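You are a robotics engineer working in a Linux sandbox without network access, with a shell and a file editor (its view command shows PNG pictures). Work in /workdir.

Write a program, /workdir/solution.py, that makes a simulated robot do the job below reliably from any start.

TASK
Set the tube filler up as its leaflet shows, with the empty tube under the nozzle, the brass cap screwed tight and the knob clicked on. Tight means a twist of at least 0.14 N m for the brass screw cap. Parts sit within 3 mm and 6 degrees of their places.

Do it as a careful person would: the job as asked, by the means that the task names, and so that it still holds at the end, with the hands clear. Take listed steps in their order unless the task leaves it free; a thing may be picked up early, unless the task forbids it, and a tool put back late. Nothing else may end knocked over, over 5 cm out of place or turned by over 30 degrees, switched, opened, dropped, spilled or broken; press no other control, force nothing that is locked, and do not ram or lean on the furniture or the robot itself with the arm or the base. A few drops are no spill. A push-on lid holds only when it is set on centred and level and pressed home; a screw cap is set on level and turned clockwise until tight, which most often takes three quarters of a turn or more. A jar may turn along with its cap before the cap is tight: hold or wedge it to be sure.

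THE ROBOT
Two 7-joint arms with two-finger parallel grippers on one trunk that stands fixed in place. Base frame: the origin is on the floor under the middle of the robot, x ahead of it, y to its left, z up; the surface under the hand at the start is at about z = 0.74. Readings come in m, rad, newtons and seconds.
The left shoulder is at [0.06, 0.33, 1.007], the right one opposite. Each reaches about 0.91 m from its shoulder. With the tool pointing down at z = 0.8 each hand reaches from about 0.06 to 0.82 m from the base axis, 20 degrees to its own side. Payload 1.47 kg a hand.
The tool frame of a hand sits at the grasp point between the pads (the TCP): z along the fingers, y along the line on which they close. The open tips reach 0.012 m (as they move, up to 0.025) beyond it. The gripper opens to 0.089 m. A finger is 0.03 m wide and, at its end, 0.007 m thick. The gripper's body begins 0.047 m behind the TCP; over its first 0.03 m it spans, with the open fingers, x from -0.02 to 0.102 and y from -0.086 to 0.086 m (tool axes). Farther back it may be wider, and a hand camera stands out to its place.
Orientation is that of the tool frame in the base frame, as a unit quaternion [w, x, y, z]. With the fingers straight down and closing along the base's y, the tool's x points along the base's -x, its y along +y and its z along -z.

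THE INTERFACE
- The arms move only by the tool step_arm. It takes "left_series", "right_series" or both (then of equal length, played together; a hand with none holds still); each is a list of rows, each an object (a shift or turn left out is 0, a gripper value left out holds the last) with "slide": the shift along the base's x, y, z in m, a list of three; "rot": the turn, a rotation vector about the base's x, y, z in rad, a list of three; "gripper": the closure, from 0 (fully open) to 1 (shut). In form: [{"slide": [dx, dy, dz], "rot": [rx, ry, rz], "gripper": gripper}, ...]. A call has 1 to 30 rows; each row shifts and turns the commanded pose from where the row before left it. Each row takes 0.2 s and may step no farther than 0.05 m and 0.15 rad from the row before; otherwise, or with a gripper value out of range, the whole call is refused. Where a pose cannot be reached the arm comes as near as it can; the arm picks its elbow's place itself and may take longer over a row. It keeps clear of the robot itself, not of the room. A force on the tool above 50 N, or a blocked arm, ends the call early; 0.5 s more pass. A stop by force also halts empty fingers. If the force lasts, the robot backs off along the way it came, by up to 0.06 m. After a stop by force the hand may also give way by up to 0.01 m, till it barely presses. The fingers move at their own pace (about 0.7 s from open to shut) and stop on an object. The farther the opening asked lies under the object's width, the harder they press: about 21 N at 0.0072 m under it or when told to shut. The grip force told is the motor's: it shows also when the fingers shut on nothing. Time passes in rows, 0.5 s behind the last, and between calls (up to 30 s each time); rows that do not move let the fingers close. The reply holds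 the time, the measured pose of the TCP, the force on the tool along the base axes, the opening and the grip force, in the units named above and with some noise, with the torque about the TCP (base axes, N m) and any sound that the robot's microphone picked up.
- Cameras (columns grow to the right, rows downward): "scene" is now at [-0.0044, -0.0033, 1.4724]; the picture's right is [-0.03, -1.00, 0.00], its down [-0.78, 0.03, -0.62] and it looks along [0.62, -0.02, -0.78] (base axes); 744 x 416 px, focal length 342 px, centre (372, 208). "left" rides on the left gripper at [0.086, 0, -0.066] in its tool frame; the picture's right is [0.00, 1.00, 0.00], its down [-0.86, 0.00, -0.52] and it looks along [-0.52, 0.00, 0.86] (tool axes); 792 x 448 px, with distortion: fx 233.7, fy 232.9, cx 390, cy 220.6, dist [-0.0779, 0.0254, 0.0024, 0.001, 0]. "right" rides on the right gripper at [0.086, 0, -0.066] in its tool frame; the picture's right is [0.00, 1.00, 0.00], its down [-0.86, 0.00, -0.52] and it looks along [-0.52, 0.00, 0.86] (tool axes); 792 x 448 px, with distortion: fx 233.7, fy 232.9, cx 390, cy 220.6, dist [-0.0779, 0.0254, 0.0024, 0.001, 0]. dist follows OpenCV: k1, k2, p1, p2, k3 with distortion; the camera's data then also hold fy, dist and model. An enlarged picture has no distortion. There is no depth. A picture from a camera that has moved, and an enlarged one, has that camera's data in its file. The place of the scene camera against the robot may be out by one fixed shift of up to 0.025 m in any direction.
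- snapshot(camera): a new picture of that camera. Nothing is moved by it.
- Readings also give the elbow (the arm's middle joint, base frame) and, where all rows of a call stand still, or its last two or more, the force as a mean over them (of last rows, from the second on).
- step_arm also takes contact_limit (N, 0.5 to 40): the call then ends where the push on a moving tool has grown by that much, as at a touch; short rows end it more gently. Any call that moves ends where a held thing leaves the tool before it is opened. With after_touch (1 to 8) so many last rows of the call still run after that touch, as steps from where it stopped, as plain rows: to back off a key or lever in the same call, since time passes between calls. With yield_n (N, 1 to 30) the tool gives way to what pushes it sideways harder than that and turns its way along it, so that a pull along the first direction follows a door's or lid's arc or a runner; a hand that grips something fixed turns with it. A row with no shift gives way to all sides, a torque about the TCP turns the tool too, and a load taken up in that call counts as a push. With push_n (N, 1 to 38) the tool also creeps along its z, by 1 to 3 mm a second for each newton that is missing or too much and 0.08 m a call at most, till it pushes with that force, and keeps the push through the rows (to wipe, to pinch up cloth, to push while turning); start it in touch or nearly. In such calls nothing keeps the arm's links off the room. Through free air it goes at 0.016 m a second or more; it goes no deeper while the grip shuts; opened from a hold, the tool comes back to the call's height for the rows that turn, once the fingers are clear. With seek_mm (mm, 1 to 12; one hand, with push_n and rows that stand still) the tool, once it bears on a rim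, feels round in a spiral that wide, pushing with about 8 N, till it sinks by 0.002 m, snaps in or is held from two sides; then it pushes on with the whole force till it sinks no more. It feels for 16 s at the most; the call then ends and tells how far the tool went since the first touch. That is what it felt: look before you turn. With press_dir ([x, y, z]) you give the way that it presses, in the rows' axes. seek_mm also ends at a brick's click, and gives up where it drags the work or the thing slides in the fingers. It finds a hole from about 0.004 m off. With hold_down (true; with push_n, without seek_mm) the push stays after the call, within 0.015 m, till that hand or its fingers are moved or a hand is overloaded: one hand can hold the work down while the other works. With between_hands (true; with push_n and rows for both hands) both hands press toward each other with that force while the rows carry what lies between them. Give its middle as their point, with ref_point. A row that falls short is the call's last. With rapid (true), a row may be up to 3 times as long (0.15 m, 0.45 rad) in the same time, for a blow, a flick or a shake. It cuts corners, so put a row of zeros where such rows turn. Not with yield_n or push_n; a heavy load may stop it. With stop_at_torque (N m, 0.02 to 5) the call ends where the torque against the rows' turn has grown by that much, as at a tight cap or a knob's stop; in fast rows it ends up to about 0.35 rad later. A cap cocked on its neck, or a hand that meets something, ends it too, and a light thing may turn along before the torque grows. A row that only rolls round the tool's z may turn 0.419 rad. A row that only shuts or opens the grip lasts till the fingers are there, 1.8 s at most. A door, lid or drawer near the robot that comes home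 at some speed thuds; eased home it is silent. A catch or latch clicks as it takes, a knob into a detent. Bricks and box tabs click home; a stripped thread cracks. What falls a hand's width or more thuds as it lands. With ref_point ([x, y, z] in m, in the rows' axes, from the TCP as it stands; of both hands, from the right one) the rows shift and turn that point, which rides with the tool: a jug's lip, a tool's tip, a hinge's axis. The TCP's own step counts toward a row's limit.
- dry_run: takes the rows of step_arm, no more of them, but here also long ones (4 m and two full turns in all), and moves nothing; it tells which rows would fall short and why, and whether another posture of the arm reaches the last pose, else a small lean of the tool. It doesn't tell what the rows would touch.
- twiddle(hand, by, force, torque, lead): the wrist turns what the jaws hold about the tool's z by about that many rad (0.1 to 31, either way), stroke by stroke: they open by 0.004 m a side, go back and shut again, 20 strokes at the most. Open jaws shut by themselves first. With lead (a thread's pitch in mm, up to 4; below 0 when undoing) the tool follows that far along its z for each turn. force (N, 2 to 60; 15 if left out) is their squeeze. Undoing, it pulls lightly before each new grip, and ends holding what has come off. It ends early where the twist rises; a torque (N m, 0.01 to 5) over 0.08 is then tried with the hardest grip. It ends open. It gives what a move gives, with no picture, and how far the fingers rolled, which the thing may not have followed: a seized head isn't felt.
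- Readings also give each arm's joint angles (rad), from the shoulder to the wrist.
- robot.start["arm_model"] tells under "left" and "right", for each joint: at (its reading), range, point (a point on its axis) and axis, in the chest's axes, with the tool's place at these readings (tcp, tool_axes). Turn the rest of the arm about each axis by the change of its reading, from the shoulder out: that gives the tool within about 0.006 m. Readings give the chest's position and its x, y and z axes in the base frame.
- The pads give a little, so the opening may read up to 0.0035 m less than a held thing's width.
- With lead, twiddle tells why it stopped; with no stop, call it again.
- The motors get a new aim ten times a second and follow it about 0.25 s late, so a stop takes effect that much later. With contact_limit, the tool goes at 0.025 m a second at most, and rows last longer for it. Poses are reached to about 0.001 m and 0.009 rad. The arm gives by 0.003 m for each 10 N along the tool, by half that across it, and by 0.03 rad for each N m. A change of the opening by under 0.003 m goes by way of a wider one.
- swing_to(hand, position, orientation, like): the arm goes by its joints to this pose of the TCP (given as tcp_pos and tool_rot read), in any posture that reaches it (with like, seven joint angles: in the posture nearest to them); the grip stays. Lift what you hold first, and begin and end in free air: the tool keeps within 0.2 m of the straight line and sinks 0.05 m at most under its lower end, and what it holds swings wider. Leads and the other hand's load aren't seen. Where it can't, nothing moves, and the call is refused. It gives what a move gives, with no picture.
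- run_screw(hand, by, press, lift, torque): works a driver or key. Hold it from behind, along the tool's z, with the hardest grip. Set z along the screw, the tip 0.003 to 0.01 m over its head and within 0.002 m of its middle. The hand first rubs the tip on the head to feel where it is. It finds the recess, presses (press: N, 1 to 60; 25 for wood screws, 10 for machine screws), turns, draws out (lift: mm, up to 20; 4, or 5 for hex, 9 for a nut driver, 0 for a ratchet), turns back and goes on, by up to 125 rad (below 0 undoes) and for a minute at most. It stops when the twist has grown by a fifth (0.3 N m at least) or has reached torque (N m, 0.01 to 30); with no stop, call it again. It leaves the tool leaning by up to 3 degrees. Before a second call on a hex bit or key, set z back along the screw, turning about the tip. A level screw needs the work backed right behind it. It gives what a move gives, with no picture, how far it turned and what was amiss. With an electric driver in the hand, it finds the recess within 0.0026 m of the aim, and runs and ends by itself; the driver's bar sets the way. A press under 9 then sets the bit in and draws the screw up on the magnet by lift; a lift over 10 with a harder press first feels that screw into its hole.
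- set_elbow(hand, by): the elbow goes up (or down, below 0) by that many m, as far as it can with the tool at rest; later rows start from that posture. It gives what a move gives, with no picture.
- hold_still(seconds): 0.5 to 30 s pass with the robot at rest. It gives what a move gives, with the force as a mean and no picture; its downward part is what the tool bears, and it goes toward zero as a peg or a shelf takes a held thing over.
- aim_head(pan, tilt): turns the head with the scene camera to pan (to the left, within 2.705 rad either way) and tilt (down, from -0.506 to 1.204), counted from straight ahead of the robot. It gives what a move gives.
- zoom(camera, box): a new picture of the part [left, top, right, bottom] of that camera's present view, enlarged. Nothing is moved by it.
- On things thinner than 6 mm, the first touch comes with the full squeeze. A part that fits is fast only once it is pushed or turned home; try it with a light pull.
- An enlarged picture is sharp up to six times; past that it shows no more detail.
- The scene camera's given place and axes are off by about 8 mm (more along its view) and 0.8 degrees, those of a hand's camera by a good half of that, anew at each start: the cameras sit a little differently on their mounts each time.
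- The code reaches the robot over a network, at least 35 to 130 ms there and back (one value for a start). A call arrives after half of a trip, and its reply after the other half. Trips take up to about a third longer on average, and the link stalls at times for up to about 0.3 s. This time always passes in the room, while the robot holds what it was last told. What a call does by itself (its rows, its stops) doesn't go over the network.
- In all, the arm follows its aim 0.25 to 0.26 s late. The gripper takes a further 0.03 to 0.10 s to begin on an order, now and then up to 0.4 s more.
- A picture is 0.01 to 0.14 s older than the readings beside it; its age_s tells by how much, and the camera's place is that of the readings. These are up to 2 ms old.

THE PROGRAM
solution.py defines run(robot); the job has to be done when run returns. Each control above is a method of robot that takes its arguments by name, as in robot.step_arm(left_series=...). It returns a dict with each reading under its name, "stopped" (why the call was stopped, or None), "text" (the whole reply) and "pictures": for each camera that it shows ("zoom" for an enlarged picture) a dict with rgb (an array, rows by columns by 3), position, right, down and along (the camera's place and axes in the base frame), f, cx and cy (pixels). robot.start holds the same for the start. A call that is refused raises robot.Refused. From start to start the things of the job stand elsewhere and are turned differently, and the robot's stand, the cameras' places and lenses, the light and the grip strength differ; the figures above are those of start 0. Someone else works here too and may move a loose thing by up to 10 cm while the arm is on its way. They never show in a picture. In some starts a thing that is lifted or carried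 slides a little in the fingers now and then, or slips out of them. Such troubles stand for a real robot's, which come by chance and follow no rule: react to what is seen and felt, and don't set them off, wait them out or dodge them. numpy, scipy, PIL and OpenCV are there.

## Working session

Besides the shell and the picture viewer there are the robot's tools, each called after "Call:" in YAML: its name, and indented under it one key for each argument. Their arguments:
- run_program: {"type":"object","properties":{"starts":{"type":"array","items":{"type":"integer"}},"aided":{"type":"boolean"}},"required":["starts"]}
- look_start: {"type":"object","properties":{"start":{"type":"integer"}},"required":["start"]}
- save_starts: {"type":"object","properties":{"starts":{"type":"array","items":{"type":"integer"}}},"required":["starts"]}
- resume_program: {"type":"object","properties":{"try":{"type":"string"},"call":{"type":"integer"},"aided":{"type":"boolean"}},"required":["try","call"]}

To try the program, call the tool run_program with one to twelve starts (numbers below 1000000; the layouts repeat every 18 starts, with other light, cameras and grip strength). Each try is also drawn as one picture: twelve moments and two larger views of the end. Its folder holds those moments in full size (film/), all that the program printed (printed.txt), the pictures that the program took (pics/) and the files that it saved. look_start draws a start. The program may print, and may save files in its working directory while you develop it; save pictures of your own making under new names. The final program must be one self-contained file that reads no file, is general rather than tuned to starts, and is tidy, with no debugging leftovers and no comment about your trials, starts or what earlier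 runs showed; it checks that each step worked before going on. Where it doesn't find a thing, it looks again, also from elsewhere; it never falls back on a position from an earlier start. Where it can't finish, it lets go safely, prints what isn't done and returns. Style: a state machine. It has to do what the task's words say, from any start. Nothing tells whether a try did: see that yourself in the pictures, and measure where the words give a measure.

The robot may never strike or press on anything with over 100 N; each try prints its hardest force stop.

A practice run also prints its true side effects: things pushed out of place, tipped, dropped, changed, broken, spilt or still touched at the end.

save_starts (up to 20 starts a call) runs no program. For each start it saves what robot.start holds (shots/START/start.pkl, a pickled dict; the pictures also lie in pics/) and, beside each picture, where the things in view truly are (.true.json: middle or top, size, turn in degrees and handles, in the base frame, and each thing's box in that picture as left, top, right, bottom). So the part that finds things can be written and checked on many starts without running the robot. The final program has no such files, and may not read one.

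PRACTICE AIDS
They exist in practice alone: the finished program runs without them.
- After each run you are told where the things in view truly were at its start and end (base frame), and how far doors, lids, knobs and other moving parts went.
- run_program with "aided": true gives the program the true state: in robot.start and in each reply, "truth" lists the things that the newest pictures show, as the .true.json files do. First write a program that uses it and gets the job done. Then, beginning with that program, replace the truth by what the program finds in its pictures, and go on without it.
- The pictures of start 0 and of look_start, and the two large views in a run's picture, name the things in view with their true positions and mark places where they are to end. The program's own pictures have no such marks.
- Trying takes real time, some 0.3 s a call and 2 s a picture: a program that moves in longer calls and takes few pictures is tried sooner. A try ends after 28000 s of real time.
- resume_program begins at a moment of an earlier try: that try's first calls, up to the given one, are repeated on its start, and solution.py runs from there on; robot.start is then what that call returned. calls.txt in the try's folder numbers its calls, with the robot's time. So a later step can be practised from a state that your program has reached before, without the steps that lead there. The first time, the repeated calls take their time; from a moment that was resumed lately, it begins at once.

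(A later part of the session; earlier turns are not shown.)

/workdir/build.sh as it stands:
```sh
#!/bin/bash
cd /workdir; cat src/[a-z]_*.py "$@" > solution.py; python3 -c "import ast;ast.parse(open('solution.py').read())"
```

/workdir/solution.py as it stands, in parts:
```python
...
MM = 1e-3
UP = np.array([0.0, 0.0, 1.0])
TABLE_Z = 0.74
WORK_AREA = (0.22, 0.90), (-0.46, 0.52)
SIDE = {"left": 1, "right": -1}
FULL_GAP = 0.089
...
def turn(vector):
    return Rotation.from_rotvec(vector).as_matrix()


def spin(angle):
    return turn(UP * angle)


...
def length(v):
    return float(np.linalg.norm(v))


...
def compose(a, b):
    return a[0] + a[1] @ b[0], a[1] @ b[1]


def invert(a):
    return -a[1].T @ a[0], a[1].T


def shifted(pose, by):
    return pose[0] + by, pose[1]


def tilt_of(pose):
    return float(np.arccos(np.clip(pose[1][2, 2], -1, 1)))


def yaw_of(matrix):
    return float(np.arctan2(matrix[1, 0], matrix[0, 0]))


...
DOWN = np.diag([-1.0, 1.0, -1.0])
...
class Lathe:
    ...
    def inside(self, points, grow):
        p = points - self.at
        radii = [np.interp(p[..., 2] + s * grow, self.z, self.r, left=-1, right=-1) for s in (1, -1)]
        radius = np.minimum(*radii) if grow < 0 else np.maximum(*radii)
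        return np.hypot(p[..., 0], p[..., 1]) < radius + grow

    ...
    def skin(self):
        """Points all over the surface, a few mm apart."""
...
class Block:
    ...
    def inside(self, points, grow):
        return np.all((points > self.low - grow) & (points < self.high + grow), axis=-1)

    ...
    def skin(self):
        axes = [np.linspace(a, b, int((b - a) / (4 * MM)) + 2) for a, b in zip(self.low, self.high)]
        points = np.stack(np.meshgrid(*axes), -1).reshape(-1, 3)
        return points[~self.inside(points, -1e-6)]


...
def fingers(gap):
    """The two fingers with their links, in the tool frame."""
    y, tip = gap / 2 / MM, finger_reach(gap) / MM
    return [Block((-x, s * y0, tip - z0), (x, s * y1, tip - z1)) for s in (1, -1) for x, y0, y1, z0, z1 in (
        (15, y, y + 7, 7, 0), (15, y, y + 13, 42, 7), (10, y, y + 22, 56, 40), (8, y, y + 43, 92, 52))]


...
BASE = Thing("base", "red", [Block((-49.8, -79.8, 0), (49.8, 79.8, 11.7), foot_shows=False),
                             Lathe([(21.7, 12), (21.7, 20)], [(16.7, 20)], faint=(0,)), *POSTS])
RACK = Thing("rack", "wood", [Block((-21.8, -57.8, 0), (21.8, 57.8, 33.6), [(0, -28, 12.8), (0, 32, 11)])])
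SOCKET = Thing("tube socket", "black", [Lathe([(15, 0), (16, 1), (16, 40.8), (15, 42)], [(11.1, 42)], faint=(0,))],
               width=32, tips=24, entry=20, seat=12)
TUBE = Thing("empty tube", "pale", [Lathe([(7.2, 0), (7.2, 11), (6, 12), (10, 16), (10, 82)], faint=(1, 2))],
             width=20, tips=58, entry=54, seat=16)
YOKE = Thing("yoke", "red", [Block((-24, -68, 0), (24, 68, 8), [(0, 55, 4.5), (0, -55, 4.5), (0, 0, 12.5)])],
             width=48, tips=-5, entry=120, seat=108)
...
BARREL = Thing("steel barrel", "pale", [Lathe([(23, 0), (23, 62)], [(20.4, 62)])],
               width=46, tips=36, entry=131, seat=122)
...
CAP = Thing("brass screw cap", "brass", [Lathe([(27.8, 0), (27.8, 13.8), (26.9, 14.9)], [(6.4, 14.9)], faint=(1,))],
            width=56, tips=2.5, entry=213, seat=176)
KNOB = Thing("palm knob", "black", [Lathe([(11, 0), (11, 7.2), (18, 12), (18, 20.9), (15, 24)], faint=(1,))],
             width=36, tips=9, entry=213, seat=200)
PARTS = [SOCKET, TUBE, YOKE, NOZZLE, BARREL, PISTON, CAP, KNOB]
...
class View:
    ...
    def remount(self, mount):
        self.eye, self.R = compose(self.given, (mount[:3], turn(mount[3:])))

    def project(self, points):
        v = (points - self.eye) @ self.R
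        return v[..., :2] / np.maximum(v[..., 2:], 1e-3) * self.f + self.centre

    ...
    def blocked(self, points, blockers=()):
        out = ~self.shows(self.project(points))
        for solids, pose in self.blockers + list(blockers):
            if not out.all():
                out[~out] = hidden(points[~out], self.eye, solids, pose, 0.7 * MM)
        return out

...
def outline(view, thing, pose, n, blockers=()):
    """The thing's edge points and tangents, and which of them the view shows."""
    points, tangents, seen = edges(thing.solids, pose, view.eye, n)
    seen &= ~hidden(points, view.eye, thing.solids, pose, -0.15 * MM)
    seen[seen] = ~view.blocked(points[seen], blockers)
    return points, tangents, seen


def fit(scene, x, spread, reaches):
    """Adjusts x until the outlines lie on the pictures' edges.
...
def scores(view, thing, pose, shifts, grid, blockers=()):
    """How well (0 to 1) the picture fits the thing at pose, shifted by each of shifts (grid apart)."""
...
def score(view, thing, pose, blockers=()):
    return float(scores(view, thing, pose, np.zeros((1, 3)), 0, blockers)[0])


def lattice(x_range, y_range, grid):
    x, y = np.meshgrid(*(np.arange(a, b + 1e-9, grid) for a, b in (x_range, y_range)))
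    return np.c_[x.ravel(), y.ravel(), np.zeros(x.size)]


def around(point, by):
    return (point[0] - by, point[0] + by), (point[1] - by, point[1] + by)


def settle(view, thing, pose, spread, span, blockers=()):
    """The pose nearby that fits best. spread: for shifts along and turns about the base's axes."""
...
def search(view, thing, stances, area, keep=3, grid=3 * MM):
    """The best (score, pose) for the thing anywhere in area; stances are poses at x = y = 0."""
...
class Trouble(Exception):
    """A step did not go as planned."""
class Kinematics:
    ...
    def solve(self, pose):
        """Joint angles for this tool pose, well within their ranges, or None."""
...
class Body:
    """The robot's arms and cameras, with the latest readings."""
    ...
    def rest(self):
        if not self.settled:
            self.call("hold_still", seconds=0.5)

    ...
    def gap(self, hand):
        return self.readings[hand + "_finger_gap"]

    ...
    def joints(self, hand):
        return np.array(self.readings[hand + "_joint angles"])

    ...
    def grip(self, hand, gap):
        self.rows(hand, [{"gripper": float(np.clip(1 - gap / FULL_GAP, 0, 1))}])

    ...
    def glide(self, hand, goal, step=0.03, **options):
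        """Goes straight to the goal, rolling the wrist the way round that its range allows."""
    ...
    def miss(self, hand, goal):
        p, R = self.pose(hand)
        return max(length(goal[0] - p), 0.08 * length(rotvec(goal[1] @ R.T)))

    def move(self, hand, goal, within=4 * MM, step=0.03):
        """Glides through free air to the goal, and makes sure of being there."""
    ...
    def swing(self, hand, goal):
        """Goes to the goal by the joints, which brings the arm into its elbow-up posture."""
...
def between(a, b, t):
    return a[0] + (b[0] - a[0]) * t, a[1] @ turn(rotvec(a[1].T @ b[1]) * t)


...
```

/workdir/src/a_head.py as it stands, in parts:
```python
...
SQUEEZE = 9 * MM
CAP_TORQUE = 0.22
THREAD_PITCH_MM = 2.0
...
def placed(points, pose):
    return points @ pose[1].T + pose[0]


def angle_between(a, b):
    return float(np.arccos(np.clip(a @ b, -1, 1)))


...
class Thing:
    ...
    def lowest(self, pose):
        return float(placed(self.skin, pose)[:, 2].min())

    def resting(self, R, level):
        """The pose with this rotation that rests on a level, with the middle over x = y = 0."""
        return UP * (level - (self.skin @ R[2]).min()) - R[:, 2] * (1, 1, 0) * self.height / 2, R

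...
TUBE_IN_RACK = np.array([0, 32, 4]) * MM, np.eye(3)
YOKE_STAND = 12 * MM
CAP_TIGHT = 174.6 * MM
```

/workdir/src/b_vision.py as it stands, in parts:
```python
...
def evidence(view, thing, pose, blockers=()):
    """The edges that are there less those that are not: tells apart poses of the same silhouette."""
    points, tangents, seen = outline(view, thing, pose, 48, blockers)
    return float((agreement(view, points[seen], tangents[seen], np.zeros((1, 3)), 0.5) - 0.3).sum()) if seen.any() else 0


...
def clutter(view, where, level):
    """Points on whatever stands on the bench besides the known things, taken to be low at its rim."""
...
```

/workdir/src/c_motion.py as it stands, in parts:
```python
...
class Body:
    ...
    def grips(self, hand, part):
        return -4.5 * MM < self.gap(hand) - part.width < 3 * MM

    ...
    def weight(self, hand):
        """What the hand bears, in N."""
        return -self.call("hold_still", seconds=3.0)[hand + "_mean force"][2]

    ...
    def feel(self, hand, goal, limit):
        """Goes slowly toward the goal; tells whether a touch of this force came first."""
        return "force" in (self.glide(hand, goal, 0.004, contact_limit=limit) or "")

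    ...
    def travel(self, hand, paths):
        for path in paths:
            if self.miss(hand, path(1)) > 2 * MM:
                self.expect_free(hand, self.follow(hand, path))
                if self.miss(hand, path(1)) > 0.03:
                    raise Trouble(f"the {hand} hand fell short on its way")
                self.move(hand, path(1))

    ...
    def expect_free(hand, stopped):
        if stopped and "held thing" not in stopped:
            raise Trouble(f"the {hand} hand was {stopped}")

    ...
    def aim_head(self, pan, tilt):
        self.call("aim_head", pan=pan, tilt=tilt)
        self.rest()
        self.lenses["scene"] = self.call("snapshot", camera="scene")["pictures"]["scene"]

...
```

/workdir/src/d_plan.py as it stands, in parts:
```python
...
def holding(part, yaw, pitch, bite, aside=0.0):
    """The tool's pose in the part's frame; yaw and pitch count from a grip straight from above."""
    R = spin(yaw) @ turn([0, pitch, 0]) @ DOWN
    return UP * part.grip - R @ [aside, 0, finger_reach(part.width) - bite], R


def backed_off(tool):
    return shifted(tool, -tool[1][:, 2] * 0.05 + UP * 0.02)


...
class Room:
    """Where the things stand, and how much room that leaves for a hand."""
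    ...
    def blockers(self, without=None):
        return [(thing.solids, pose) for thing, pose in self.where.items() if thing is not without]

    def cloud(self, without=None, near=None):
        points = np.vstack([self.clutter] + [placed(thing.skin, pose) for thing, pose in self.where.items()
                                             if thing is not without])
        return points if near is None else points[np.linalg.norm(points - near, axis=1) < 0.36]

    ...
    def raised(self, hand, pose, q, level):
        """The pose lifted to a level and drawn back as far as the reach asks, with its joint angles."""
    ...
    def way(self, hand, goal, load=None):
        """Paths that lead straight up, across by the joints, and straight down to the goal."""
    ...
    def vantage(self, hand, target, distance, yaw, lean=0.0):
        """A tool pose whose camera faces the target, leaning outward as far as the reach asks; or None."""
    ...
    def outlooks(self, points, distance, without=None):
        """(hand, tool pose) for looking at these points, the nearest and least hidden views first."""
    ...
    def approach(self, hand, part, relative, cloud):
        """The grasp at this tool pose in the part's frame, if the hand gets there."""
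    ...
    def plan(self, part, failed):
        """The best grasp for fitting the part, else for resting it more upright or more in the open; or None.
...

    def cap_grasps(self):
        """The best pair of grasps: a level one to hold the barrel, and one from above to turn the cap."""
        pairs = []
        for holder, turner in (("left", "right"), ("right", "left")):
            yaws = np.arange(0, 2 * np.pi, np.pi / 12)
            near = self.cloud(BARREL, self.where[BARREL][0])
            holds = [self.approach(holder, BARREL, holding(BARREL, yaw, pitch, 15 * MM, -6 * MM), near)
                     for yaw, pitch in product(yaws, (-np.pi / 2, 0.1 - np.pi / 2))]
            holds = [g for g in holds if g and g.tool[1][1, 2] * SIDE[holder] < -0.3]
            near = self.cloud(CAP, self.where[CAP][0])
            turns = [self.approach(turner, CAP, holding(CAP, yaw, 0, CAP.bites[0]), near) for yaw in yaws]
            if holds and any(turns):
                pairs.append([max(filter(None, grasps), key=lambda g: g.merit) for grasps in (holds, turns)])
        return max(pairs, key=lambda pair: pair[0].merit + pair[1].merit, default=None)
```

```bash
cd /workdir; python3 - <<'EOF'
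s=open('src/d_plan.py').read()
a=s.index("    def cap_grasps")
s=s[:a]+'''    def cap_grasps(self):
        """The best pair of grasps: a nearly level one to hold the barrel, and one from above to turn the cap."""
        yaws, pairs = np.arange(0, 2 * np.pi, np.pi / 12), []
        for holder, turner in (("left", "right"), ("right", "left")):
            near = self.cloud(BARREL, self.where[BARREL][0])
            holds = [self.approach(holder, BARREL, holding(BARREL, yaw, 0.1 - np.pi / 2, 15 * MM, -6 * MM), near)
                     for yaw in yaws]
            holds = [g for g in holds if g and g.tool[1][0, 2] > -0.1 and g.tool[1][1, 2] * SIDE[holder] < -0.3]
            near = self.cloud(CAP, self.where[CAP][0])
            turns = [self.approach(turner, CAP, holding(CAP, yaw, 0, CAP.bites[0]), near) for yaw in yaws]
            if holds and any(turns):
                pairs.append([max(filter(None, grasps), key=lambda g: g.merit) for grasps in (holds, turns)])
        return max(pairs, key=lambda pair: pair[0].merit + pair[1].merit, default=None)
'''
open('src/d_plan.py','w').write(s)
EOF
cat > src/e_job.py <<'EOF'


# ---------------------------------------------------------------- the job

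SEEN = 0.38
MAX_SETBACKS = 10


def parked(hand):
    return np.array([0.28, 0.52 * SIDE[hand], 1.02]), spin(SIDE[hand] * np.pi / 2) @ DOWN


class Job:
    """The state machine. Each state is a method that returns the next state, or None at the end."""

    def __init__(self, robot):
        self.body = Body(robot)
        self.room = Room(self.body)
        self.calibrations = {}
        self.fitted = []
        self.fallen = set()
        self.cap_tight = False
        self.part = None
        self.grasp = None
        self.failed_grasps = []
        self.false_leads = []
        self.setbacks = Counter()

    def run(self):
        state = self.find_base
        while state:
            try:
                state = state()
            except Trouble as trouble:
                print(f"{state.__name__}: {trouble}")
                self.setbacks[self.part] += 1
                state = self.recover if self.setbacks[self.part] < MAX_SETBACKS else self.give_up

    # ---- states: getting ready

    def find_base(self):
        for hand in SIDE:
            self.body.swing(hand, parked(hand))
        for pan, tilt in ((0, 0.92), (0.35, 0.92), (-0.35, 0.92), (0, 0.7), (0, 1.1)):
            self.body.aim_head(pan, tilt)
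            view = self.overview()
            found = search(view, BASE, BASE.stances(TABLE_Z, [0]), WORK_AREA, keep=2)
            if found and found[0][0] > 0.35:
                self.room.where[BASE] = found[0][1]
                self.locate(view, [RACK, *PARTS])
                return self.calibrate
        raise Trouble("the filler's base is not to be seen")

    def calibrate(self):
        """Finds how the cameras sit on their mounts, from pictures of the base."""
        body, room = self.body, self.room
        for hand in SIDE:
            if hand not in self.calibrations:
                self.calibrations[hand] = self.calibrate_hand(hand)
                self.park(hand)
        x, y, z, yaw = np.mean(list(self.calibrations.values()), axis=0)
        base = room.where[BASE] = np.array([x, y, z]), spin(yaw)
        room.table = z
        view = self.overview()
        found = search(view, BASE, [(UP * z, base[1])], around(base[0], 0.07), keep=1)
        if not found or found[0][0] < 0.3:
            raise Trouble("the head camera does not show the base")
        body.mounts["scene"][:3] += (base[0] - found[0][1][0]) @ view.R
        view.remount(body.mounts["scene"])
        self.locate(view, [RACK, *PARTS])
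        room.clutter = clutter(view, room.where, room.table)
        return self.choose

    # ---- states: finding and taking a part

    def choose(self):
        """Takes up the leaflet's next step."""
        if CAP in self.fitted and not self.cap_tight:
            return self.tighten
        part = next((p for p in PARTS if p not in self.fitted), None)
        if part is not self.part:
            self.part, self.failed_grasps, self.false_leads = part, [], []
        return self.survey if part else self.finish

    def survey(self):
        """Looks whether the loose things still stand where they stood."""
        view = self.overview()
        moved = [thing for thing in (RACK, *PARTS) if thing not in self.fitted and thing not in self.fallen
                 and thing is not TUBE and not self.still_there(view, thing)]
        self.locate(view, moved)
        return self.examine if self.part in self.room.where else self.look_for

    def look_for(self):
        """Searches for the part, however it lies: with the head camera, then from close by all over the bench."""
        body, room, part = self.body, self.room, self.part
        self.fallen.add(part)
        room.where.pop(part, None)
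        self.park_both()
        if self.spot(self.overview(), WORK_AREA, 0.3):
            return self.examine
        x, y, _ = room.where[BASE][0]
        for spot in [(x + 0.1, y), (x, y), (x, y + 0.2), (x, y - 0.2), (x + 0.17, y + 0.2), (x + 0.17, y - 0.2),
                     *product((0.38,), (0, 0.25, -0.25)), (x, y + 0.42), (x, y - 0.4)]:
            points = lattice(*around(spot, 0.1), 0.05) + UP * room.table
            for hand, tool in room.outlooks(points, 0.26)[:1]:
                self.go(hand, tool)
                if self.spot(body.look(hand, points, 0.05), around(spot, 0.14), SEEN):
                    return self.examine
        self.false_leads = []
        self.setbacks[part] += 3
        raise Trouble(f"the {part.name} is nowhere to be seen")

    def examine(self):
        """Looks at the part from close by, from above the planned grasp if there is one."""
        body, room, part = self.body, self.room, self.part
        believed = room.where[part]
        grasp = room.plan(part, self.failed_grasps)
        views = [(grasp.hand, backed_off(grasp.tool))] if grasp else []
        if not grasp or part in self.fallen:
            views = room.outlooks(placed(part.skin[::25], believed), 0.17, part)[:2]
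        for hand, tool in views:
            if grasp:
                body.grip(hand, grasp.opening)
            self.go(hand, tool)
            pose = self.recognise(body.look(hand, placed(part.skin[::7], believed), 0.025), believed)
            if pose:
                break
        else:
            del room.where[part]
            if part in self.fallen:
                self.false_leads.append(part.middle(believed))
            elif part is not TUBE:
                self.park_both()
                self.locate(self.overview(), [part])
                if part in room.where and length(room.where[part][0] - believed[0]) > 0.015:
                    return self.examine
            return self.look_for
        room.where[part] = pose
        if part is not KNOB and self.in_place(pose):
            return self.accept
        if grasp and length(pose[0] - believed[0]) < 0.012 and length(pose[1] - believed[1]) < 0.1:
            grasp = room.approach(grasp.hand, part, invert(grasp.held), room.cloud(part, pose[0]))
        else:
            grasp = None
        self.grasp = grasp or room.plan(part, self.failed_grasps)
        if not self.grasp:
            room.clutter = room.clutter[np.linalg.norm(room.clutter - pose[0], axis=1) > 0.06]
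            raise Trouble(f"there is no way to grasp the {part.name}")
        return self.take

    def take(self):
        body, room, part, grasp = self.body, self.room, self.part, self.grasp
        self.failed_grasps.append(grasp.tool[1])
        self.reach_round(part, grasp)
        body.grip(grasp.hand, part.width - SQUEEZE)
        body.rest()
        if not body.grips(grasp.hand, part):
            raise Trouble(f"the fingers did not close on the {part.name}")
        tool = body.pose(grasp.hand)
        pose = room.where.pop(part)
        grasp.held = shifted(compose(invert(tool), pose), 0)
        grasp.held[0][1] -= placed(UP * part.grip, grasp.held)[1]
        body.carried[grasp.hand] = part
        self.fallen.add(part)
        on_filler = length((pose[0] - room.where[BASE][0])[:2]) < 0.015
        rise = max(room.table + part.entry + 0.01 - pose[0][2], 0.01) if on_filler else 0.04
        if body.feel(grasp.hand, room.raised(grasp.hand, tool, body.joints(grasp.hand), tool[0][2] + rise)[0], 15):
            raise Trouble(f"the {part.name} does not come free")
        self.failed_grasps.pop()
        return self.carry

    # ---- states: fitting a part

    def carry(self):
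        """Brings the part over its place, and looks how it sits in the fingers."""
        body, room, part, grasp = self.body, self.room, self.part, self.grasp
        for _ in range(3):
            fitting = room.fitting(grasp.hand, part, grasp.held)
            if not fitting:
                return self.put_aside
            over = shifted(fitting[1], UP * (part.entry - part.seat + 0.016))
            self.go(grasp.hand, compose(over, invert(grasp.held)))
            before = grasp.held
            self.goal = shifted(fitting[1], self.sight())
            if length(grasp.held[1] - before[1]) < 0.08:
                return self.insert
        raise Trouble(f"the {part.name} keeps turning in the fingers")

    def insert(self):
        """Lowers the part till it rests in its place, feeling for the opening where it does not go in."""
        body, part, grasp = self.body, self.part, self.grasp
        hand = grasp.hand
        body.heard = ""
        for attempt in range(3):
            body.move(hand, self.tool_at(part.entry - part.seat + 0.003), within=0.3 * MM, step=0.005)
            if self.lower():
                return self.press_on if part is KNOB else self.release
            body.rows(hand, [{}] * 10, push_n=8, seek_mm=2 + attempt, press_dir=[0, 0, -1])
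            if self.lower():
                return self.press_on if part is KNOB else self.release
            body.feel(hand, self.tool_at(part.entry - part.seat + 0.012), 15)
            self.goal = shifted((self.room.seat(part)[0], self.goal[1]), self.sight())
        self.failed_grasps.append(grasp.tool[1])
        raise Trouble(f"the {part.name} does not go into its place")

    def press_on(self):
        """Makes sure of the knob: by its click, or else by the piston coming along on a light pull."""
        body, hand = self.body, self.grasp.hand
        for force in (8, 16, 25):
            if "snap" in body.heard or "click" in body.heard:
                return self.release
            body.rows(hand, [{}] * 8, push_n=force, press_dir=[0, 0, -1])
            body.feel(hand, self.tool_at(0.008), 10)
            fast = body.weight(hand) > 0.7
            if self.lower() and fast:
                return self.release
        raise Trouble("the knob does not click on")

    def release(self):
        """Lets go, and looks whether the part stays in its place."""
        body, room, part, hand = self.body, self.room, self.part, self.grasp.hand
        room.where[part] = self.goal
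        self.let_go(hand)
        view = body.look(hand, placed(part.skin[::7], self.goal), 0.02)
        others = room.blockers(part)
        pose = settle(view, part, self.goal, [2 * MM] * 3 + [0.02, 0.02, 0.02 * (not part.round)], 2 * MM, others)
        if score(view, part, pose, others) > 0.25 and self.in_place(pose):
            return self.accept
        return self.examine

    def accept(self):
        self.room.where[self.part] = self.room.seat(self.part)
        self.fitted.append(self.part)
        self.park_both()
        return self.choose

    def put_aside(self):
        """Rests the part on a free spot, as upright as this grasp allows, to take it anew."""
        body, room, part, grasp = self.body, self.room, self.part, self.grasp
        staging = room.staging(grasp.hand, part, grasp.held, part.rests)
        if not staging:
            raise Trouble(f"there is no spot to rest the {part.name}")
        goal = staging[1]
        self.go(grasp.hand, compose(shifted(goal, UP * 0.03), invert(grasp.held)))
        self.sight()
        tool = compose(goal, invert(grasp.held))
        body.feel(grasp.hand, shifted(tool, -UP * 0.01), 3)
        room.where[part] = compose(body.pose(grasp.hand), grasp.held)
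        self.let_go(grasp.hand)
        self.setbacks[part] += 1
        return self.examine if self.setbacks[part] < MAX_SETBACKS else self.give_up

    def tighten(self):
        """Screws the cap tight while the other hand keeps the barrel from turning along."""
        body, room = self.body, self.room
        self.part = CAP
        pair = room.cap_grasps()
        if not pair:
            raise Trouble("the hands cannot both get at the barrel and the cap")
        hold, screw = pair
        self.reach_round(BARREL, hold, look=False)
        body.grip(hold.hand, BARREL.width - SQUEEZE)
        body.rest()
        if not body.grips(hold.hand, BARREL):
            raise Trouble("the fingers did not close on the barrel")
        self.reach_round(CAP, screw)
        stops = 0
        for _ in range(7):
            reply = body.call("twiddle", hand=screw.hand, by=5.0, force=20, torque=CAP_TORQUE, lead=THREAD_PITCH_MM)
            stops = stops + 1 if "torque asked" in (reply["stopped"] or "") else 0
            if stops == 2:
                break
        view = body.look(screw.hand, placed(CAP.skin[::7], room.where[CAP]), 0.012)
        lowered = shifted(room.where[BASE], UP * (CAP_TIGHT + CAP.seat) / 2)
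        room.where[CAP] = settle(view, CAP, lowered, [MM, MM, 3 * MM, 0, 0, 0], 3 * MM, room.blockers(CAP))
        down = room.where[CAP][0][2] - room.table < CAP_TIGHT + 1.6 * MM
        if stops == 2 and not down:
            body.call("twiddle", hand=screw.hand, by=-2.0, force=30, lead=-THREAD_PITCH_MM)
        for hand in (screw.hand, hold.hand):
            self.let_go(hand)
            self.park(hand)
        if stops < 2 or not down:
            raise Trouble("the cap did not come tight on its seat")
        self.cap_tight = True
        return self.choose

    # ---- states: ending

    def recover(self):
        """Gets the hands empty and clear, to go on from there."""
        if self.body.carried:
            if self.setbacks[self.part] < MAX_SETBACKS - 2:
                return self.put_aside
            self.set_down()
        if BASE not in self.room.where:
            return self.find_base
        for hand in sorted(SIDE, key=lambda h: self.body.pose(h)[1][2, 2]):
            if self.body.miss(hand, parked(hand)) > 0.02:
                self.let_go(hand)
                self.park(hand)
        return self.choose if self.part else self.calibrate

    def give_up(self):
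        for hand in sorted(SIDE, key=lambda h: self.body.pose(h)[1][2, 2]):
            try:
                if hand in self.body.carried:
                    self.set_down()
                if self.body.miss(hand, parked(hand)) > 0.02:
                    self.let_go(hand)
                    self.park(hand)
            except Trouble as trouble:
                print(f"clearing the {hand} hand: {trouble}")
        undone = [f"fitting the {part.name}" for part in PARTS if part not in self.fitted]
        print("Not done:", ", ".join(undone + ["tightening the cap"] * (not self.cap_tight)))

    def finish(self):
        print("Done: all parts are fitted, the cap is tight and the knob is clicked on.")

    # ---- seeing things

    def overview(self):
        return self.body.look("scene", list(product((0.25, 0.88), (-0.42, 0.48), (TABLE_Z, TABLE_Z + 0.06))))

    def calibrate_hand(self, hand):
        """Sets the hand camera's mount from three views; returns the base's x, y, z and yaw."""
        body, room = self.body, self.room
        views, sightings = [], []
        for yaw, lean in ((0.3, 0), (1.9, 0.3), (3.1, 0), (1.1, 0.15), (2.5, 0.15), (-0.6, 0)):
            base = room.where[BASE]
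            tool = room.vantage(hand, base[0] + UP * 0.04, 0.225, SIDE[hand] * yaw, lean) if len(views) < 3 else None
            if tool is None:
                continue
            self.go(hand, tool)
            view = body.look(hand, placed(BASE.skin[::20], base), 0.012 if views or self.calibrations else 0.04)
            stances = [(UP * TABLE_Z, base[1] @ spin(a)) for a in (-0.06, 0, 0.06)]
            for _, pose in search(view, BASE, stances, around(base[0], 0.05), keep=1):
                pose = settle(view, BASE, pose, [3 * MM] * 3 + [0.01] * 3, 3 * MM)
                if score(view, BASE, pose) > SEEN:
                    views.append(view)
                    sightings.append(pose[0])
                    room.where[BASE] = pose[0] * (1, 1, 0) + UP * TABLE_Z, spin(yaw_of(pose[1]))
        if len(views) < 3:
            raise Trouble(f"the {hand} camera shows too little of the base")
        rows = np.vstack([np.c_[-view.R, np.eye(3)] for view in views] + [np.diag([0.2, 0.2, 0.2, 0, 0, 0.3])])
        rough = np.linalg.lstsq(rows, np.r_[np.ravel(sightings), np.zeros(5), 0.3 * TABLE_Z], rcond=None)[0]

        def scene(x):
            for view in views:
                view.remount(x[:6])
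            return [(view, BASE, (x[6:9], spin(x[9])), ()) for view in views]

        x = fit(scene, np.r_[rough[:3], 0, 0, 0, rough[3:], yaw_of(room.where[BASE][1])],
                [3 * MM] * 3 + [0.01] * 3 + [3 * MM, 3 * MM, 0.3 * MM, 0.02], [8, 6, 5, 4, 3, 3, 2, 2, 1.5, 1.5])
        if min(score(*item) for item in scene(x)) < SEEN:
            raise Trouble(f"the {hand} camera's views of the base do not agree")
        body.mounts[hand] = x[:6]
        room.where[BASE] = x[6:9], spin(x[9])
        return x[6:]

    @staticmethod
    def overlap(a, pose_a, b, pose_b):
        """Whether two things would be in each other."""
        inner = placed(placed(a.core, pose_a), invert(pose_b))
        return np.mean(np.any([solid.inside(inner, 3 * MM) for solid in b.solids], axis=0)) > 0.3

    def clashes(self, thing, pose, others):
        return any(self.overlap(thing, pose, *other) or self.overlap(*other, thing, pose) for other in others)

    def locate(self, view, things):
        """Finds these things standing upright, so that no two claim the same spot."""
        room = self.room
        for thing in things:
            room.where.pop(thing, None)
        options, standing = {}, list(room.where.items())
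        for thing in things:
            if thing is not TUBE:
                stances = thing.stances(room.table + YOKE_STAND * (thing is YOKE), [0])
                found = search(view, thing, stances, WORK_AREA, blockers=room.blockers())
                options[thing] = [f for f in found if f[0] > SEEN and not self.clashes(thing, f[1], standing)]
        best = 0, {}
        for order in (list(options), list(options)[::-1], sorted(options, key=lambda t: -sum(
                f[0] for f in options[t][:1]))):
            total, chosen = 0, {}
            for thing in order:
                for fit_score, pose in options[thing]:
                    if not self.clashes(thing, pose, chosen.items()):
                        total, chosen[thing] = total + fit_score, pose
                        break
            best = max(best, (total, chosen), key=lambda b: b[0])
        room.where.update(best[1])
        if RACK in best[1] and TUBE not in self.fallen:
            room.where[TUBE] = compose(room.where[RACK], TUBE_IN_RACK)

    def still_there(self, view, thing):
        """Whether the picture shows the thing where it stood, or cannot tell."""
        if thing not in self.room.where:
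            return False
        pose, others = self.room.where[thing], self.room.blockers(thing)
        if view.blocked(placed(thing.skin[::15], pose), others).mean() > 0.4:
            return True
        return scores(view, thing, pose, lattice(*around((0, 0), 9 * MM), MM), MM, others).max() > 0.33

    def spot(self, view, area, least):
        """Notes the likeliest place of the part in this picture, however it lies; tells whether there is one."""
        room, part = self.room, self.part
        others = room.blockers()
        found = search(view, part, part.stances(room.table, {0, *part.rests}), area, keep=8, blockers=others)
        for level in (12 * MM, YOKE.seat + YOKE.height)[:1 + (YOKE in self.fitted)]:
            found += search(view, part, part.stances(room.table + level, {0, *part.rests}),
                            around(room.where[BASE][0], 0.08), keep=2, blockers=others)
        found = [f for f in found if not self.clashes(part, f[1], room.where.items())]
        seat = room.seat(part)
        found.append((scores(view, part, seat, lattice(*around((0, 0), 3 * MM), MM), MM, others).max() + 0.1, seat))
        found = [f for f in found if f[0] > least
                 and all(length(part.middle(f[1]) - lead) > 0.015 for lead in self.false_leads)]
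        if found:
            room.where[part] = max(found, key=lambda f: f[0])[1]
        return bool(found)

    def recognise(self, view, believed):
        """The part's pose from a close view, or None if it is not there."""
        room, part = self.room, self.part
        others, middle = room.blockers(part), part.middle(believed)
        level = part.lowest(believed)
        trials = [[part.resting(believed[1], level)]]
        trials.append(part.stances(level, {0, 0.4 * part.round, *part.rests}))
        if level > room.table + 0.006:
            trials.append(part.stances(room.table, {0, *part.rests}))
        found = []
        for stances in trials:
            for _, pose in search(view, part, stances, around(middle, 0.03), 3, 2 * MM, others):
                free = settle(view, part, pose, [3 * MM] * 3 + [0.15, 0.15, 0.15], 3 * MM, others)
                found += [(score(view, part, p, others), p) for p in (self.squared(view, free, others),)
                          if not self.clashes(part, p, [o for o in room.where.items() if o[0] not in (part, RACK)])
                          or self.in_place(p)]
            if part not in self.fallen and max((f[0] for f in found), default=0) > 0.52:
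                break
        top = max((f[0] for f in found), default=0)
        if top < SEEN:
            return None
        poses = [p for s, p in found if s > 0.8 * top]
        if part in self.fallen and part.round:
            poses += [compose(p, (UP * part.height, turn([np.pi, 0, 0]))) for p in poses if part in (SOCKET, BARREL, CAP)]
        return max(poses, key=lambda p: evidence(view, part, p, others))

    def squared(self, view, pose, others):
        """The pose set exactly on the resting tilt and the level that it is close to, if there are such."""
        part, axis = self.part, pose[1][:, 2]
        tilt = min((0, *part.rests), key=lambda t: abs(t - tilt_of(pose)))
        if abs(tilt - tilt_of(pose)) > 0.07:
            return pose
        if part.round:
            yaw = np.arctan2(axis[1], axis[0]) if np.sin(tilt) > 0.1 else yaw_of(self.room.where[BASE][1])
        else:
            yaw = yaw_of(pose[1])
        R = spin(yaw) @ turn([0, tilt, 0])
        pose = part.middle(pose) - R[:, 2] * part.height / 2, R
        levels = self.room.table + np.array([0, YOKE_STAND, TUBE_IN_RACK[0][2] * (part is TUBE)])
        drop = min(levels - part.lowest(pose), key=abs)
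        level = abs(drop) < 2 * MM
        turns = not part.round or np.sin(tilt) > 0.1
        return settle(view, part, shifted(pose, UP * drop * level),
                      [2 * MM, 2 * MM, 2 * MM * (not level), 0, 0, 0.05 * turns], 1.5 * MM, others)

    def in_place(self, pose):
        seat = self.room.seat(self.part)
        askew = 0 if self.part.round else abs(np.sin(yaw_of(pose[1]) - yaw_of(seat[1])))
        return length(pose[0] - seat[0]) < 2.6 * MM and max(tilt_of(pose), askew) < 0.07

    def sight(self):
        """Measures how the part sits in the fingers; returns where the filler shows, off its known place."""
        body, room, part, grasp = self.body, self.room, self.part, self.grasp
        body.rest()
        tool = body.pose(grasp.hand)
        pose, seat = compose(tool, grasp.held), room.seat(part)
        at_filler = length((pose[0] - seat[0])[:2]) < 0.02
        points = [placed(part.skin[::7], pose)] + [seat[0] + lattice(*around((0, 0), 0.025), 0.05)] * at_filler
        view = body.look(grasp.hand, np.vstack(points), 0.012)
        others = room.blockers()
        slides = lattice(*around((0, 0), 0.015), 1.5 * MM)[:, [0, 2, 1]] @ tool[1].T
        pinch, best = placed(UP * part.grip, pose), (-1, pose)
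        for angle in sorted(np.arange(-1.2, 1.21, 0.12), key=abs):
            R = turn(tool[1][:, 1] * angle)
            turned = pinch + R @ (pose[0] - pinch), R @ pose[1]
            rough = scores(view, part, turned, slides, 1.5 * MM, others) - 3 * np.linalg.norm(slides, axis=1)
            for start in (shifted(turned, slides[rough.argmax()]), turned)[:1 + (best[0] < 0)]:
                fine = settle(view, part, start, [3 * MM, 0.7 * MM, 3 * MM, 0.005, 0.03, 0.005], 2 * MM, others, tool[1])
                best = max(best, (score(view, part, fine, others) - 0.1 * abs(angle), fine), key=lambda b: b[0])
            if best[0] > SEEN and abs(angle) < 0.01:
                break
        if best[0] > 0.25:
            pose = best[1]
            grasp.held = compose(invert(tool), pose)
        if not at_filler:
            return np.zeros(3)
        stack = [BASE, *self.fitted]
        behind = [(part.solids, pose)]
        return fit(lambda x: [(view, thing, shifted(room.where[thing], x), behind + room.blockers(thing))
                              for thing in stack], np.zeros(3), [0.7 * MM] * 3, [6, 4, 3, 2, 1.5]) * (1, 1, 0)

    # ---- moving things

    def go(self, hand, tool):
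        """Takes the hand to a pose, with the other one out of the way unless it holds the barrel."""
        body = self.body
        for other in SIDE:
            if other != hand and body.miss(other, parked(other)) > 0.02 and not body.grips(other, BARREL) \
                    or other != hand and not (CAP in self.fitted and not self.cap_tight):
                self.park(other)
        load = (body.carried[hand], self.grasp.held) if hand in body.carried else None
        if body.miss(hand, tool) < 0.015:
            body.move(hand, tool)
        else:
            body.travel(hand, self.room.way(hand, tool, load))

    def park(self, hand):
        body = self.body
        if body.miss(hand, parked(hand)) > 0.02:
            body.travel(hand, self.room.way(hand, parked(hand)))
            if np.abs(body.joints(hand) - body.arms[hand].solve(parked(hand))).max() > 0.25:
                body.swing(hand, parked(hand))

    def park_both(self):
        for hand in SIDE:
            self.park(hand)

    def reach_round(self, part, grasp, look=True):
        """Brings the open fingers round the part, and centres them on it as seen from there."""
        body, room, hand = self.body, self.room, grasp.hand
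        if abs(body.gap(hand) - grasp.opening) > 2 * MM:
            body.grip(hand, grasp.opening)
        self.go(hand, backed_off(grasp.tool))
        if body.feel(hand, between(grasp.tool, backed_off(grasp.tool), 0.4), 4) or body.feel(hand, grasp.tool, 4):
            raise Trouble(f"something is in the way at the {part.name}")
        if look:
            before, others = room.where[part], room.blockers(part)
            view = body.look(hand, placed(part.skin[::7], before), 0.01)
            turns = not part.round or np.sin(tilt_of(before)) > 0.1
            pose = settle(view, part, before, [2 * MM, 2 * MM, 0, 0, 0, 0.03 * turns], 2 * MM, others)
            if score(view, part, pose, others) < 0.25:
                raise Trouble(f"the {part.name} is not between the fingers")
            room.where[part] = pose
            grasp.tool = compose(pose, invert(grasp.held))
        if body.miss(hand, grasp.tool) > 0.6 * MM:
            body.feel(hand, grasp.tool, 4)

    def tool_at(self, height):
        """The tool's pose that holds the part so high above its place."""
        return compose(shifted(self.goal, UP * height), invert(self.grasp.held))

    def height(self):
        """How high the held part is above its place."""
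        return compose(self.body.pose(self.grasp.hand), self.grasp.held)[0][2] - self.goal[0][2]

    def lower(self):
        """Lowers the part for as long as it goes on sinking; tells whether it then rests in its place."""
        limit = 5
        for _ in range(10):
            before = self.height()
            aim = before - 0.025 if before > 0.03 else -0.008
            touched = self.body.feel(self.grasp.hand, self.tool_at(aim), limit)
            if self.height() < -4 * MM:
                return False
            if touched and self.height() < 1.3 * MM:
                return True
            if touched and self.height() > before - 0.7 * MM:
                break
            limit = 7 if touched else limit
        self.sight()
        return abs(self.height()) < 1.6 * MM

    def let_go(self, hand):
        """Opens the fingers and draws them back."""
        body = self.body
        if body.readings[hand + "_grasp_force"] > 2 or hand in body.carried:
            body.grip(hand, min(body.gap(hand) + 0.012, FULL_GAP))
        tool = body.pose(hand)
        body.expect_free(hand, body.glide(hand, backed_off(tool), 0.01))

    def set_down(self):
        """Lowers what is held straight down till it touches, and lets go of it."""
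        (hand, part), = self.body.carried.items()
        tool = self.body.pose(hand)
        self.body.feel(hand, shifted(tool, UP * (self.room.table - tool[0][2])), 4)
        self.room.where[part] = compose(self.body.pose(hand), self.grasp.held)
        self.let_go(hand)


def run(robot):
    Job(robot).run()
EOF
python3 - <<'EOF'
s=open('/workdir/src/e_job.py').read()
s=s.replace('''        body = self.body
        for other in SIDE:
            if other != hand and body.miss(other, parked(other)) > 0.02 and not body.grips(other, BARREL) \\
                    or other != hand and not (CAP in self.fitted and not self.cap_tight):
                self.park(other)
''','''        body = self.body
        for other in SIDE:
            if other != hand and body.readings[other + "_grasp_force"] < 2:
                self.park(other)
''')
s=s.replace("        self.grasp = None\n        self.failed","        self.grasp = None\n        self.goal = None\n        self.failed")
open('/workdir/src/e_job.py','w').write(s)
EOF
cat > dev/trace.py <<'EOF'


# ================= development tracing (not part of the final program)
import pickle, time, traceback, functools
LOG=open('log.txt','w'); np.set_printoptions(precision=2,suppress=True,linewidth=220)
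JOB=[None]; VIEWS=[]
def log(*a): print(*a,file=LOG,flush=True)
def ps(p): return 'None' if p is None else f"{p[0]*1000} tilt {np.degrees(tilt_of(p)):.1f} az {np.degrees(np.arctan2(p[1][1,2],p[1][0,2]) if np.sin(tilt_of(p))>.1 else yaw_of(p[1])):.0f}"
_call=Body.call; NC=[0]
def call(self,name,**k):
    NC[0]+=1
    try: return _call(self,name,**k)
    finally:
        r=self.readings
        if name not in('zoom','snapshot'):
            hs=[h for h in SIDE if h+'_series' in k or k.get('hand')==h]
            extra=[l[:90] for l in r['text'].split('\n') if not l.startswith(('left','right','chest','head ','clock'))]
            opts={a:b for a,b in k.items() if a in('contact_limit','push_n','seek_mm','by')}
            for h in hs: log(f"      #{NC[0]} {r['clock']} {name} {h[0]} n{len(k.get(h+'_series',[]))}",opts or '',np.array(r[h+'_tcp_pos'])*1000,'F',r[h+'_ft_force'],'gap',r[h+'_finger_gap'],r[h+'_grasp_force'],'q',np.round(self.joints(h)[2:],1),extra or '')
Body.call=call
_look=Body.look
def look(self,camera,*a,**k):
    v=_look(self,camera,*a,**k); flush(); VIEWS.append([v,camera,[],len(VIEWS),STATE[0],NC[0]]); return v
Body.look=look
STATE=['']
def flush():
    if VIEWS and VIEWS[-1][0] is not None:
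        v,cam,items,n,state,nc=VIEWS[-1]; j=JOB[0]; img=v.rgb.copy()
        for th,pose in items or list(j.room.where.items()):
            p,t,seen=outline(v,th,pose,48,j.room.blockers(th))
            for u in np.round(v.project(p[seen])).astype(int): img[u[1],u[0]]=(0,255,0)
        name=f"v{n:03d}_{state}_{j.part.name.split()[-1] if j.part else ''}"
        cv2.putText(img,name,(5,15),0,.5,(255,255,0)); cv2.imwrite(name+'.jpg',img[...,::-1],[1,92])
        pickle.dump(dict(rgb=v.rgb,f=v.f,cx=v.centre[0]+.5,cy=v.centre[1]+.5,pose=(v.eye,v.R),camera=cam,call=nc,tool=v.blockers[0][1] if v.blockers else None,gap=j.body.gap(cam) if v.blockers else None,
            where={t.name:p for t,p in j.room.where.items()},items=[(t.name,p) for t,p in items]),open(name+'.pkl','wb'))
        VIEWS[-1][0]=None
_score=score
def traced(name,after=None):
    f=getattr(Job,name)
    @functools.wraps(f)
    def g(self,*a,**k):
        JOB[0]=self
        if not after:
            STATE[0]=name; log(f"== {name} {self.part and self.part.name} #{NC[0]} t={self.body.readings['clock']} cpu={time.process_time():.0f}")
            pickle.dump({k:v for k,v in dump(self).items()},open(f'state_{NC[0]:04d}_{name}.pkl','wb'))
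        try: r=f(self,*a,**k)
        except Trouble as t:
            if not after: log('!! TROUBLE',t)
            raise
        if after: after(self,r,*a)
        return r
    setattr(Job,name,g)
def dump(j):
    N=lambda t: t and t.name
    return dict(where={t.name:p for t,p in j.room.where.items()},table=j.room.table,clutter=j.room.clutter.astype(np.float32),mounts=j.body.mounts,cal=j.calibrations,fitted=[t.name for t in j.fitted],fallen=[t.name for t in j.fallen],
        tight=j.cap_tight,part=N(j.part),grasp=j.grasp and dict(j.grasp.__dict__),goal=j.goal,carried={h:p.name for h,p in j.body.carried.items()})
for n in 'find_base calibrate choose survey look_for examine take carry insert press_on release accept put_aside tighten recover give_up finish'.split(): traced(n)
def a_rec(j,r,view,bel):
    if r: VIEWS[-1][2].append((j.part,r))
    log('   recognise',f'v{len(VIEWS)-1}',r and round(_score(view,j.part,r,j.room.blockers(j.part)),2),ps(r),'believed',ps(bel))
traced('recognise',a_rec)
def a_sight(j,r):
    v=VIEWS[-1][0]; p=compose(j.body.pose(j.grasp.hand),j.grasp.held); VIEWS[-1][2]+=[(j.part,p)]+[(t,shifted(j.room.where[t],r)) for t in [BASE]+j.fitted]
    log('   sight',f'v{len(VIEWS)-1}',round(_score(v,j.part,p,j.room.blockers()),2),'held',j.grasp.held[0]*1000,'pose',ps(p),'stack',r*1000)
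traced('sight',a_sight)
traced('lower',lambda j,r: log('   lower',r,'height %.1f'%(j.height()*1000),(compose(j.body.pose(j.grasp.hand),j.grasp.held)[0]-j.goal[0])[:2]*1000))
traced('locate',lambda j,r,v,things: things and log('   locate',{t.name.split()[-1]:(j.room.where[t][0]*1000).round().tolist()+[round(_score(v,t,j.room.where[t]),2)] if t in j.room.where else None for t in things}))
traced('spot',lambda j,r,v,*a: log('   spot',f'v{len(VIEWS)-1}',r,r and (ps(j.room.where[j.part]),_score(v,j.part,j.room.where[j.part],j.room.blockers(j.part)))))
traced('calibrate_hand',lambda j,r,h: log('   calibrated',h,r*1000,j.body.mounts[h]*1000))
def a_in(j,r,p):
    if STATE[0]=='release':
        VIEWS[-1][2].append((j.part,p)); log('   placed',f'v{len(VIEWS)-1}',r,round(_score(VIEWS[-1][0],j.part,p,j.room.blockers(j.part)),2),(p[0]-j.room.seat(j.part)[0])*1000,'tilt %.1f'%np.degrees(tilt_of(p)))
traced('in_place',a_in)
def a_reach(j,r,part,g,*a):
    log('   reached',part.name,g.hand,'kind',g.kind,'lean %.2f'%angle_between(g.tool[1][:,2],-UP),'yaw %.2f'%yaw_of(g.tool[1]@DOWN),'merit %.1f'%g.merit,ps(j.room.where[part]),VIEWS[-1][0] and round(_score(VIEWS[-1][0],part,j.room.where[part],j.room.blockers(part)),2),'held',g.held[0]*1000)
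traced('reach_round',a_reach)
def run(robot):
    j=Job(robot); JOB[0]=j
    try: j.run()
    except Exception: log(traceback.format_exc()); print(traceback.format_exc()[-600:])
    flush(); log('END',j.body.readings['clock'],time.process_time(),{t.name:ps(p) for t,p in j.room.where.items() if t is CAP})
EOF
./build.sh dev/trace.py; wc -l solution.py
```

```text
1717 solution.py
```

Call:
run_program:
  starts: [0,3]

```text
start 0: the program ran to its end; ended at 629 s after 322 calls; force stops 0; side effects: none; picture: runs/013_start0/film.png
truly, at the start (base frame, m): tube socket middle [0.676, 0.144, 0.761], turned -179.0 degrees; empty paint tube middle [0.489, 0.252, 0.785], turned -90.0 degrees; yoke middle [0.584, 0.228, 0.756], turned -90.0 degrees; brass nozzle middle [0.636, 0.084, 0.76], turned 84.0 degrees; steel barrel middle [0.725, -0.079, 0.771], turned 121.0 degrees; piston middle [0.428, -0.157, 0.781], turned 27.0 degrees; brass screw cap middle [0.42, -0.032, 0.747], turned 75.0 degrees; palm knob middle [0.506, -0.084, 0.752], turned -19.0 degrees; brass-gear roll middle [0.527, -0.33, 0.774], turned -90.0 degrees; two-gear roll middle [0.599, -0.325, 0.774], turned -90.0 degrees
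truly, at the end (base frame, m): tube socket middle [0.534, 0.05, 0.775], turned -178.0 degrees; empty paint tube middle [0.534, 0.049, 0.8], turned -118.0 degrees; yoke middle [0.534, 0.051, 0.852], turned -90.0 degrees; brass nozzle middle [0.534, 0.051, 0.85], turned 129.0 degrees; steel barrel middle [0.534, 0.051, 0.893], turned 123.0 degrees; piston middle [0.533, 0.051, 0.912], turned 41.0 degrees; brass screw cap middle [0.534, 0.051, 0.921], turned 92.0 degrees; palm knob middle [0.533, 0.051, 0.953], turned -34.0 degrees; brass-gear roll middle [0.527, -0.33, 0.774], turned -90.0 degrees; bearing comb middle [0.549, -0.69, 0.759], turned -90.0 degrees; two-gear roll middle [0.599, -0.325, 0.774], turned -90.0 degrees
Done: all parts are fitted, the cap is tight and the knob is clicked on.

start 3: the program ran to its end; ended at 716 s after 343 calls; force stops 0; side effects: none; picture: runs/013_start3/film.png
truly, at the start (base frame, m): tube socket middle [0.566, 0.389, 0.761], turned -135.0 degrees; empty paint tube middle [0.539, 0.302, 0.785], turned -90.0 degrees; yoke middle [0.634, 0.278, 0.756], turned -90.0 degrees; brass nozzle middle [0.529, 0.196, 0.76], turned 23.0 degrees; steel barrel middle [0.687, -0.115, 0.771], turned 162.0 degrees; piston middle [0.718, 0.047, 0.781], turned -114.0 degrees; brass screw cap middle [0.406, 0.157, 0.747], turned -130.0 degrees; palm knob middle [0.567, -0.038, 0.752], turned -14.0 degrees; brass-gear roll middle [0.577, -0.28, 0.774], turned -90.0 degrees
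truly, at the end (base frame, m): tube socket middle [0.584, 0.1, 0.775], turned -164.0 degrees; empty paint tube middle [0.585, 0.1, 0.8], turned -106.0 degrees; yoke middle [0.584, 0.1, 0.852], turned -90.0 degrees; brass nozzle middle [0.584, 0.1, 0.85], turned 27.0 degrees; steel barrel middle [0.584, 0.1, 0.893], turned 175.0 degrees; piston middle [0.583, 0.1, 0.912], turned -113.0 degrees; brass screw cap middle [0.584, 0.1, 0.922], turned -159.0 degrees; palm knob middle [0.583, 0.1, 0.953], turned 15.0 degrees; bearing comb middle [0.599, -0.64, 0.759], turned -90.0 degrees
take: the brass screw cap is not between the fingers
Done: all parts are fitted, the cap is tight and the knob is clicked on.
```

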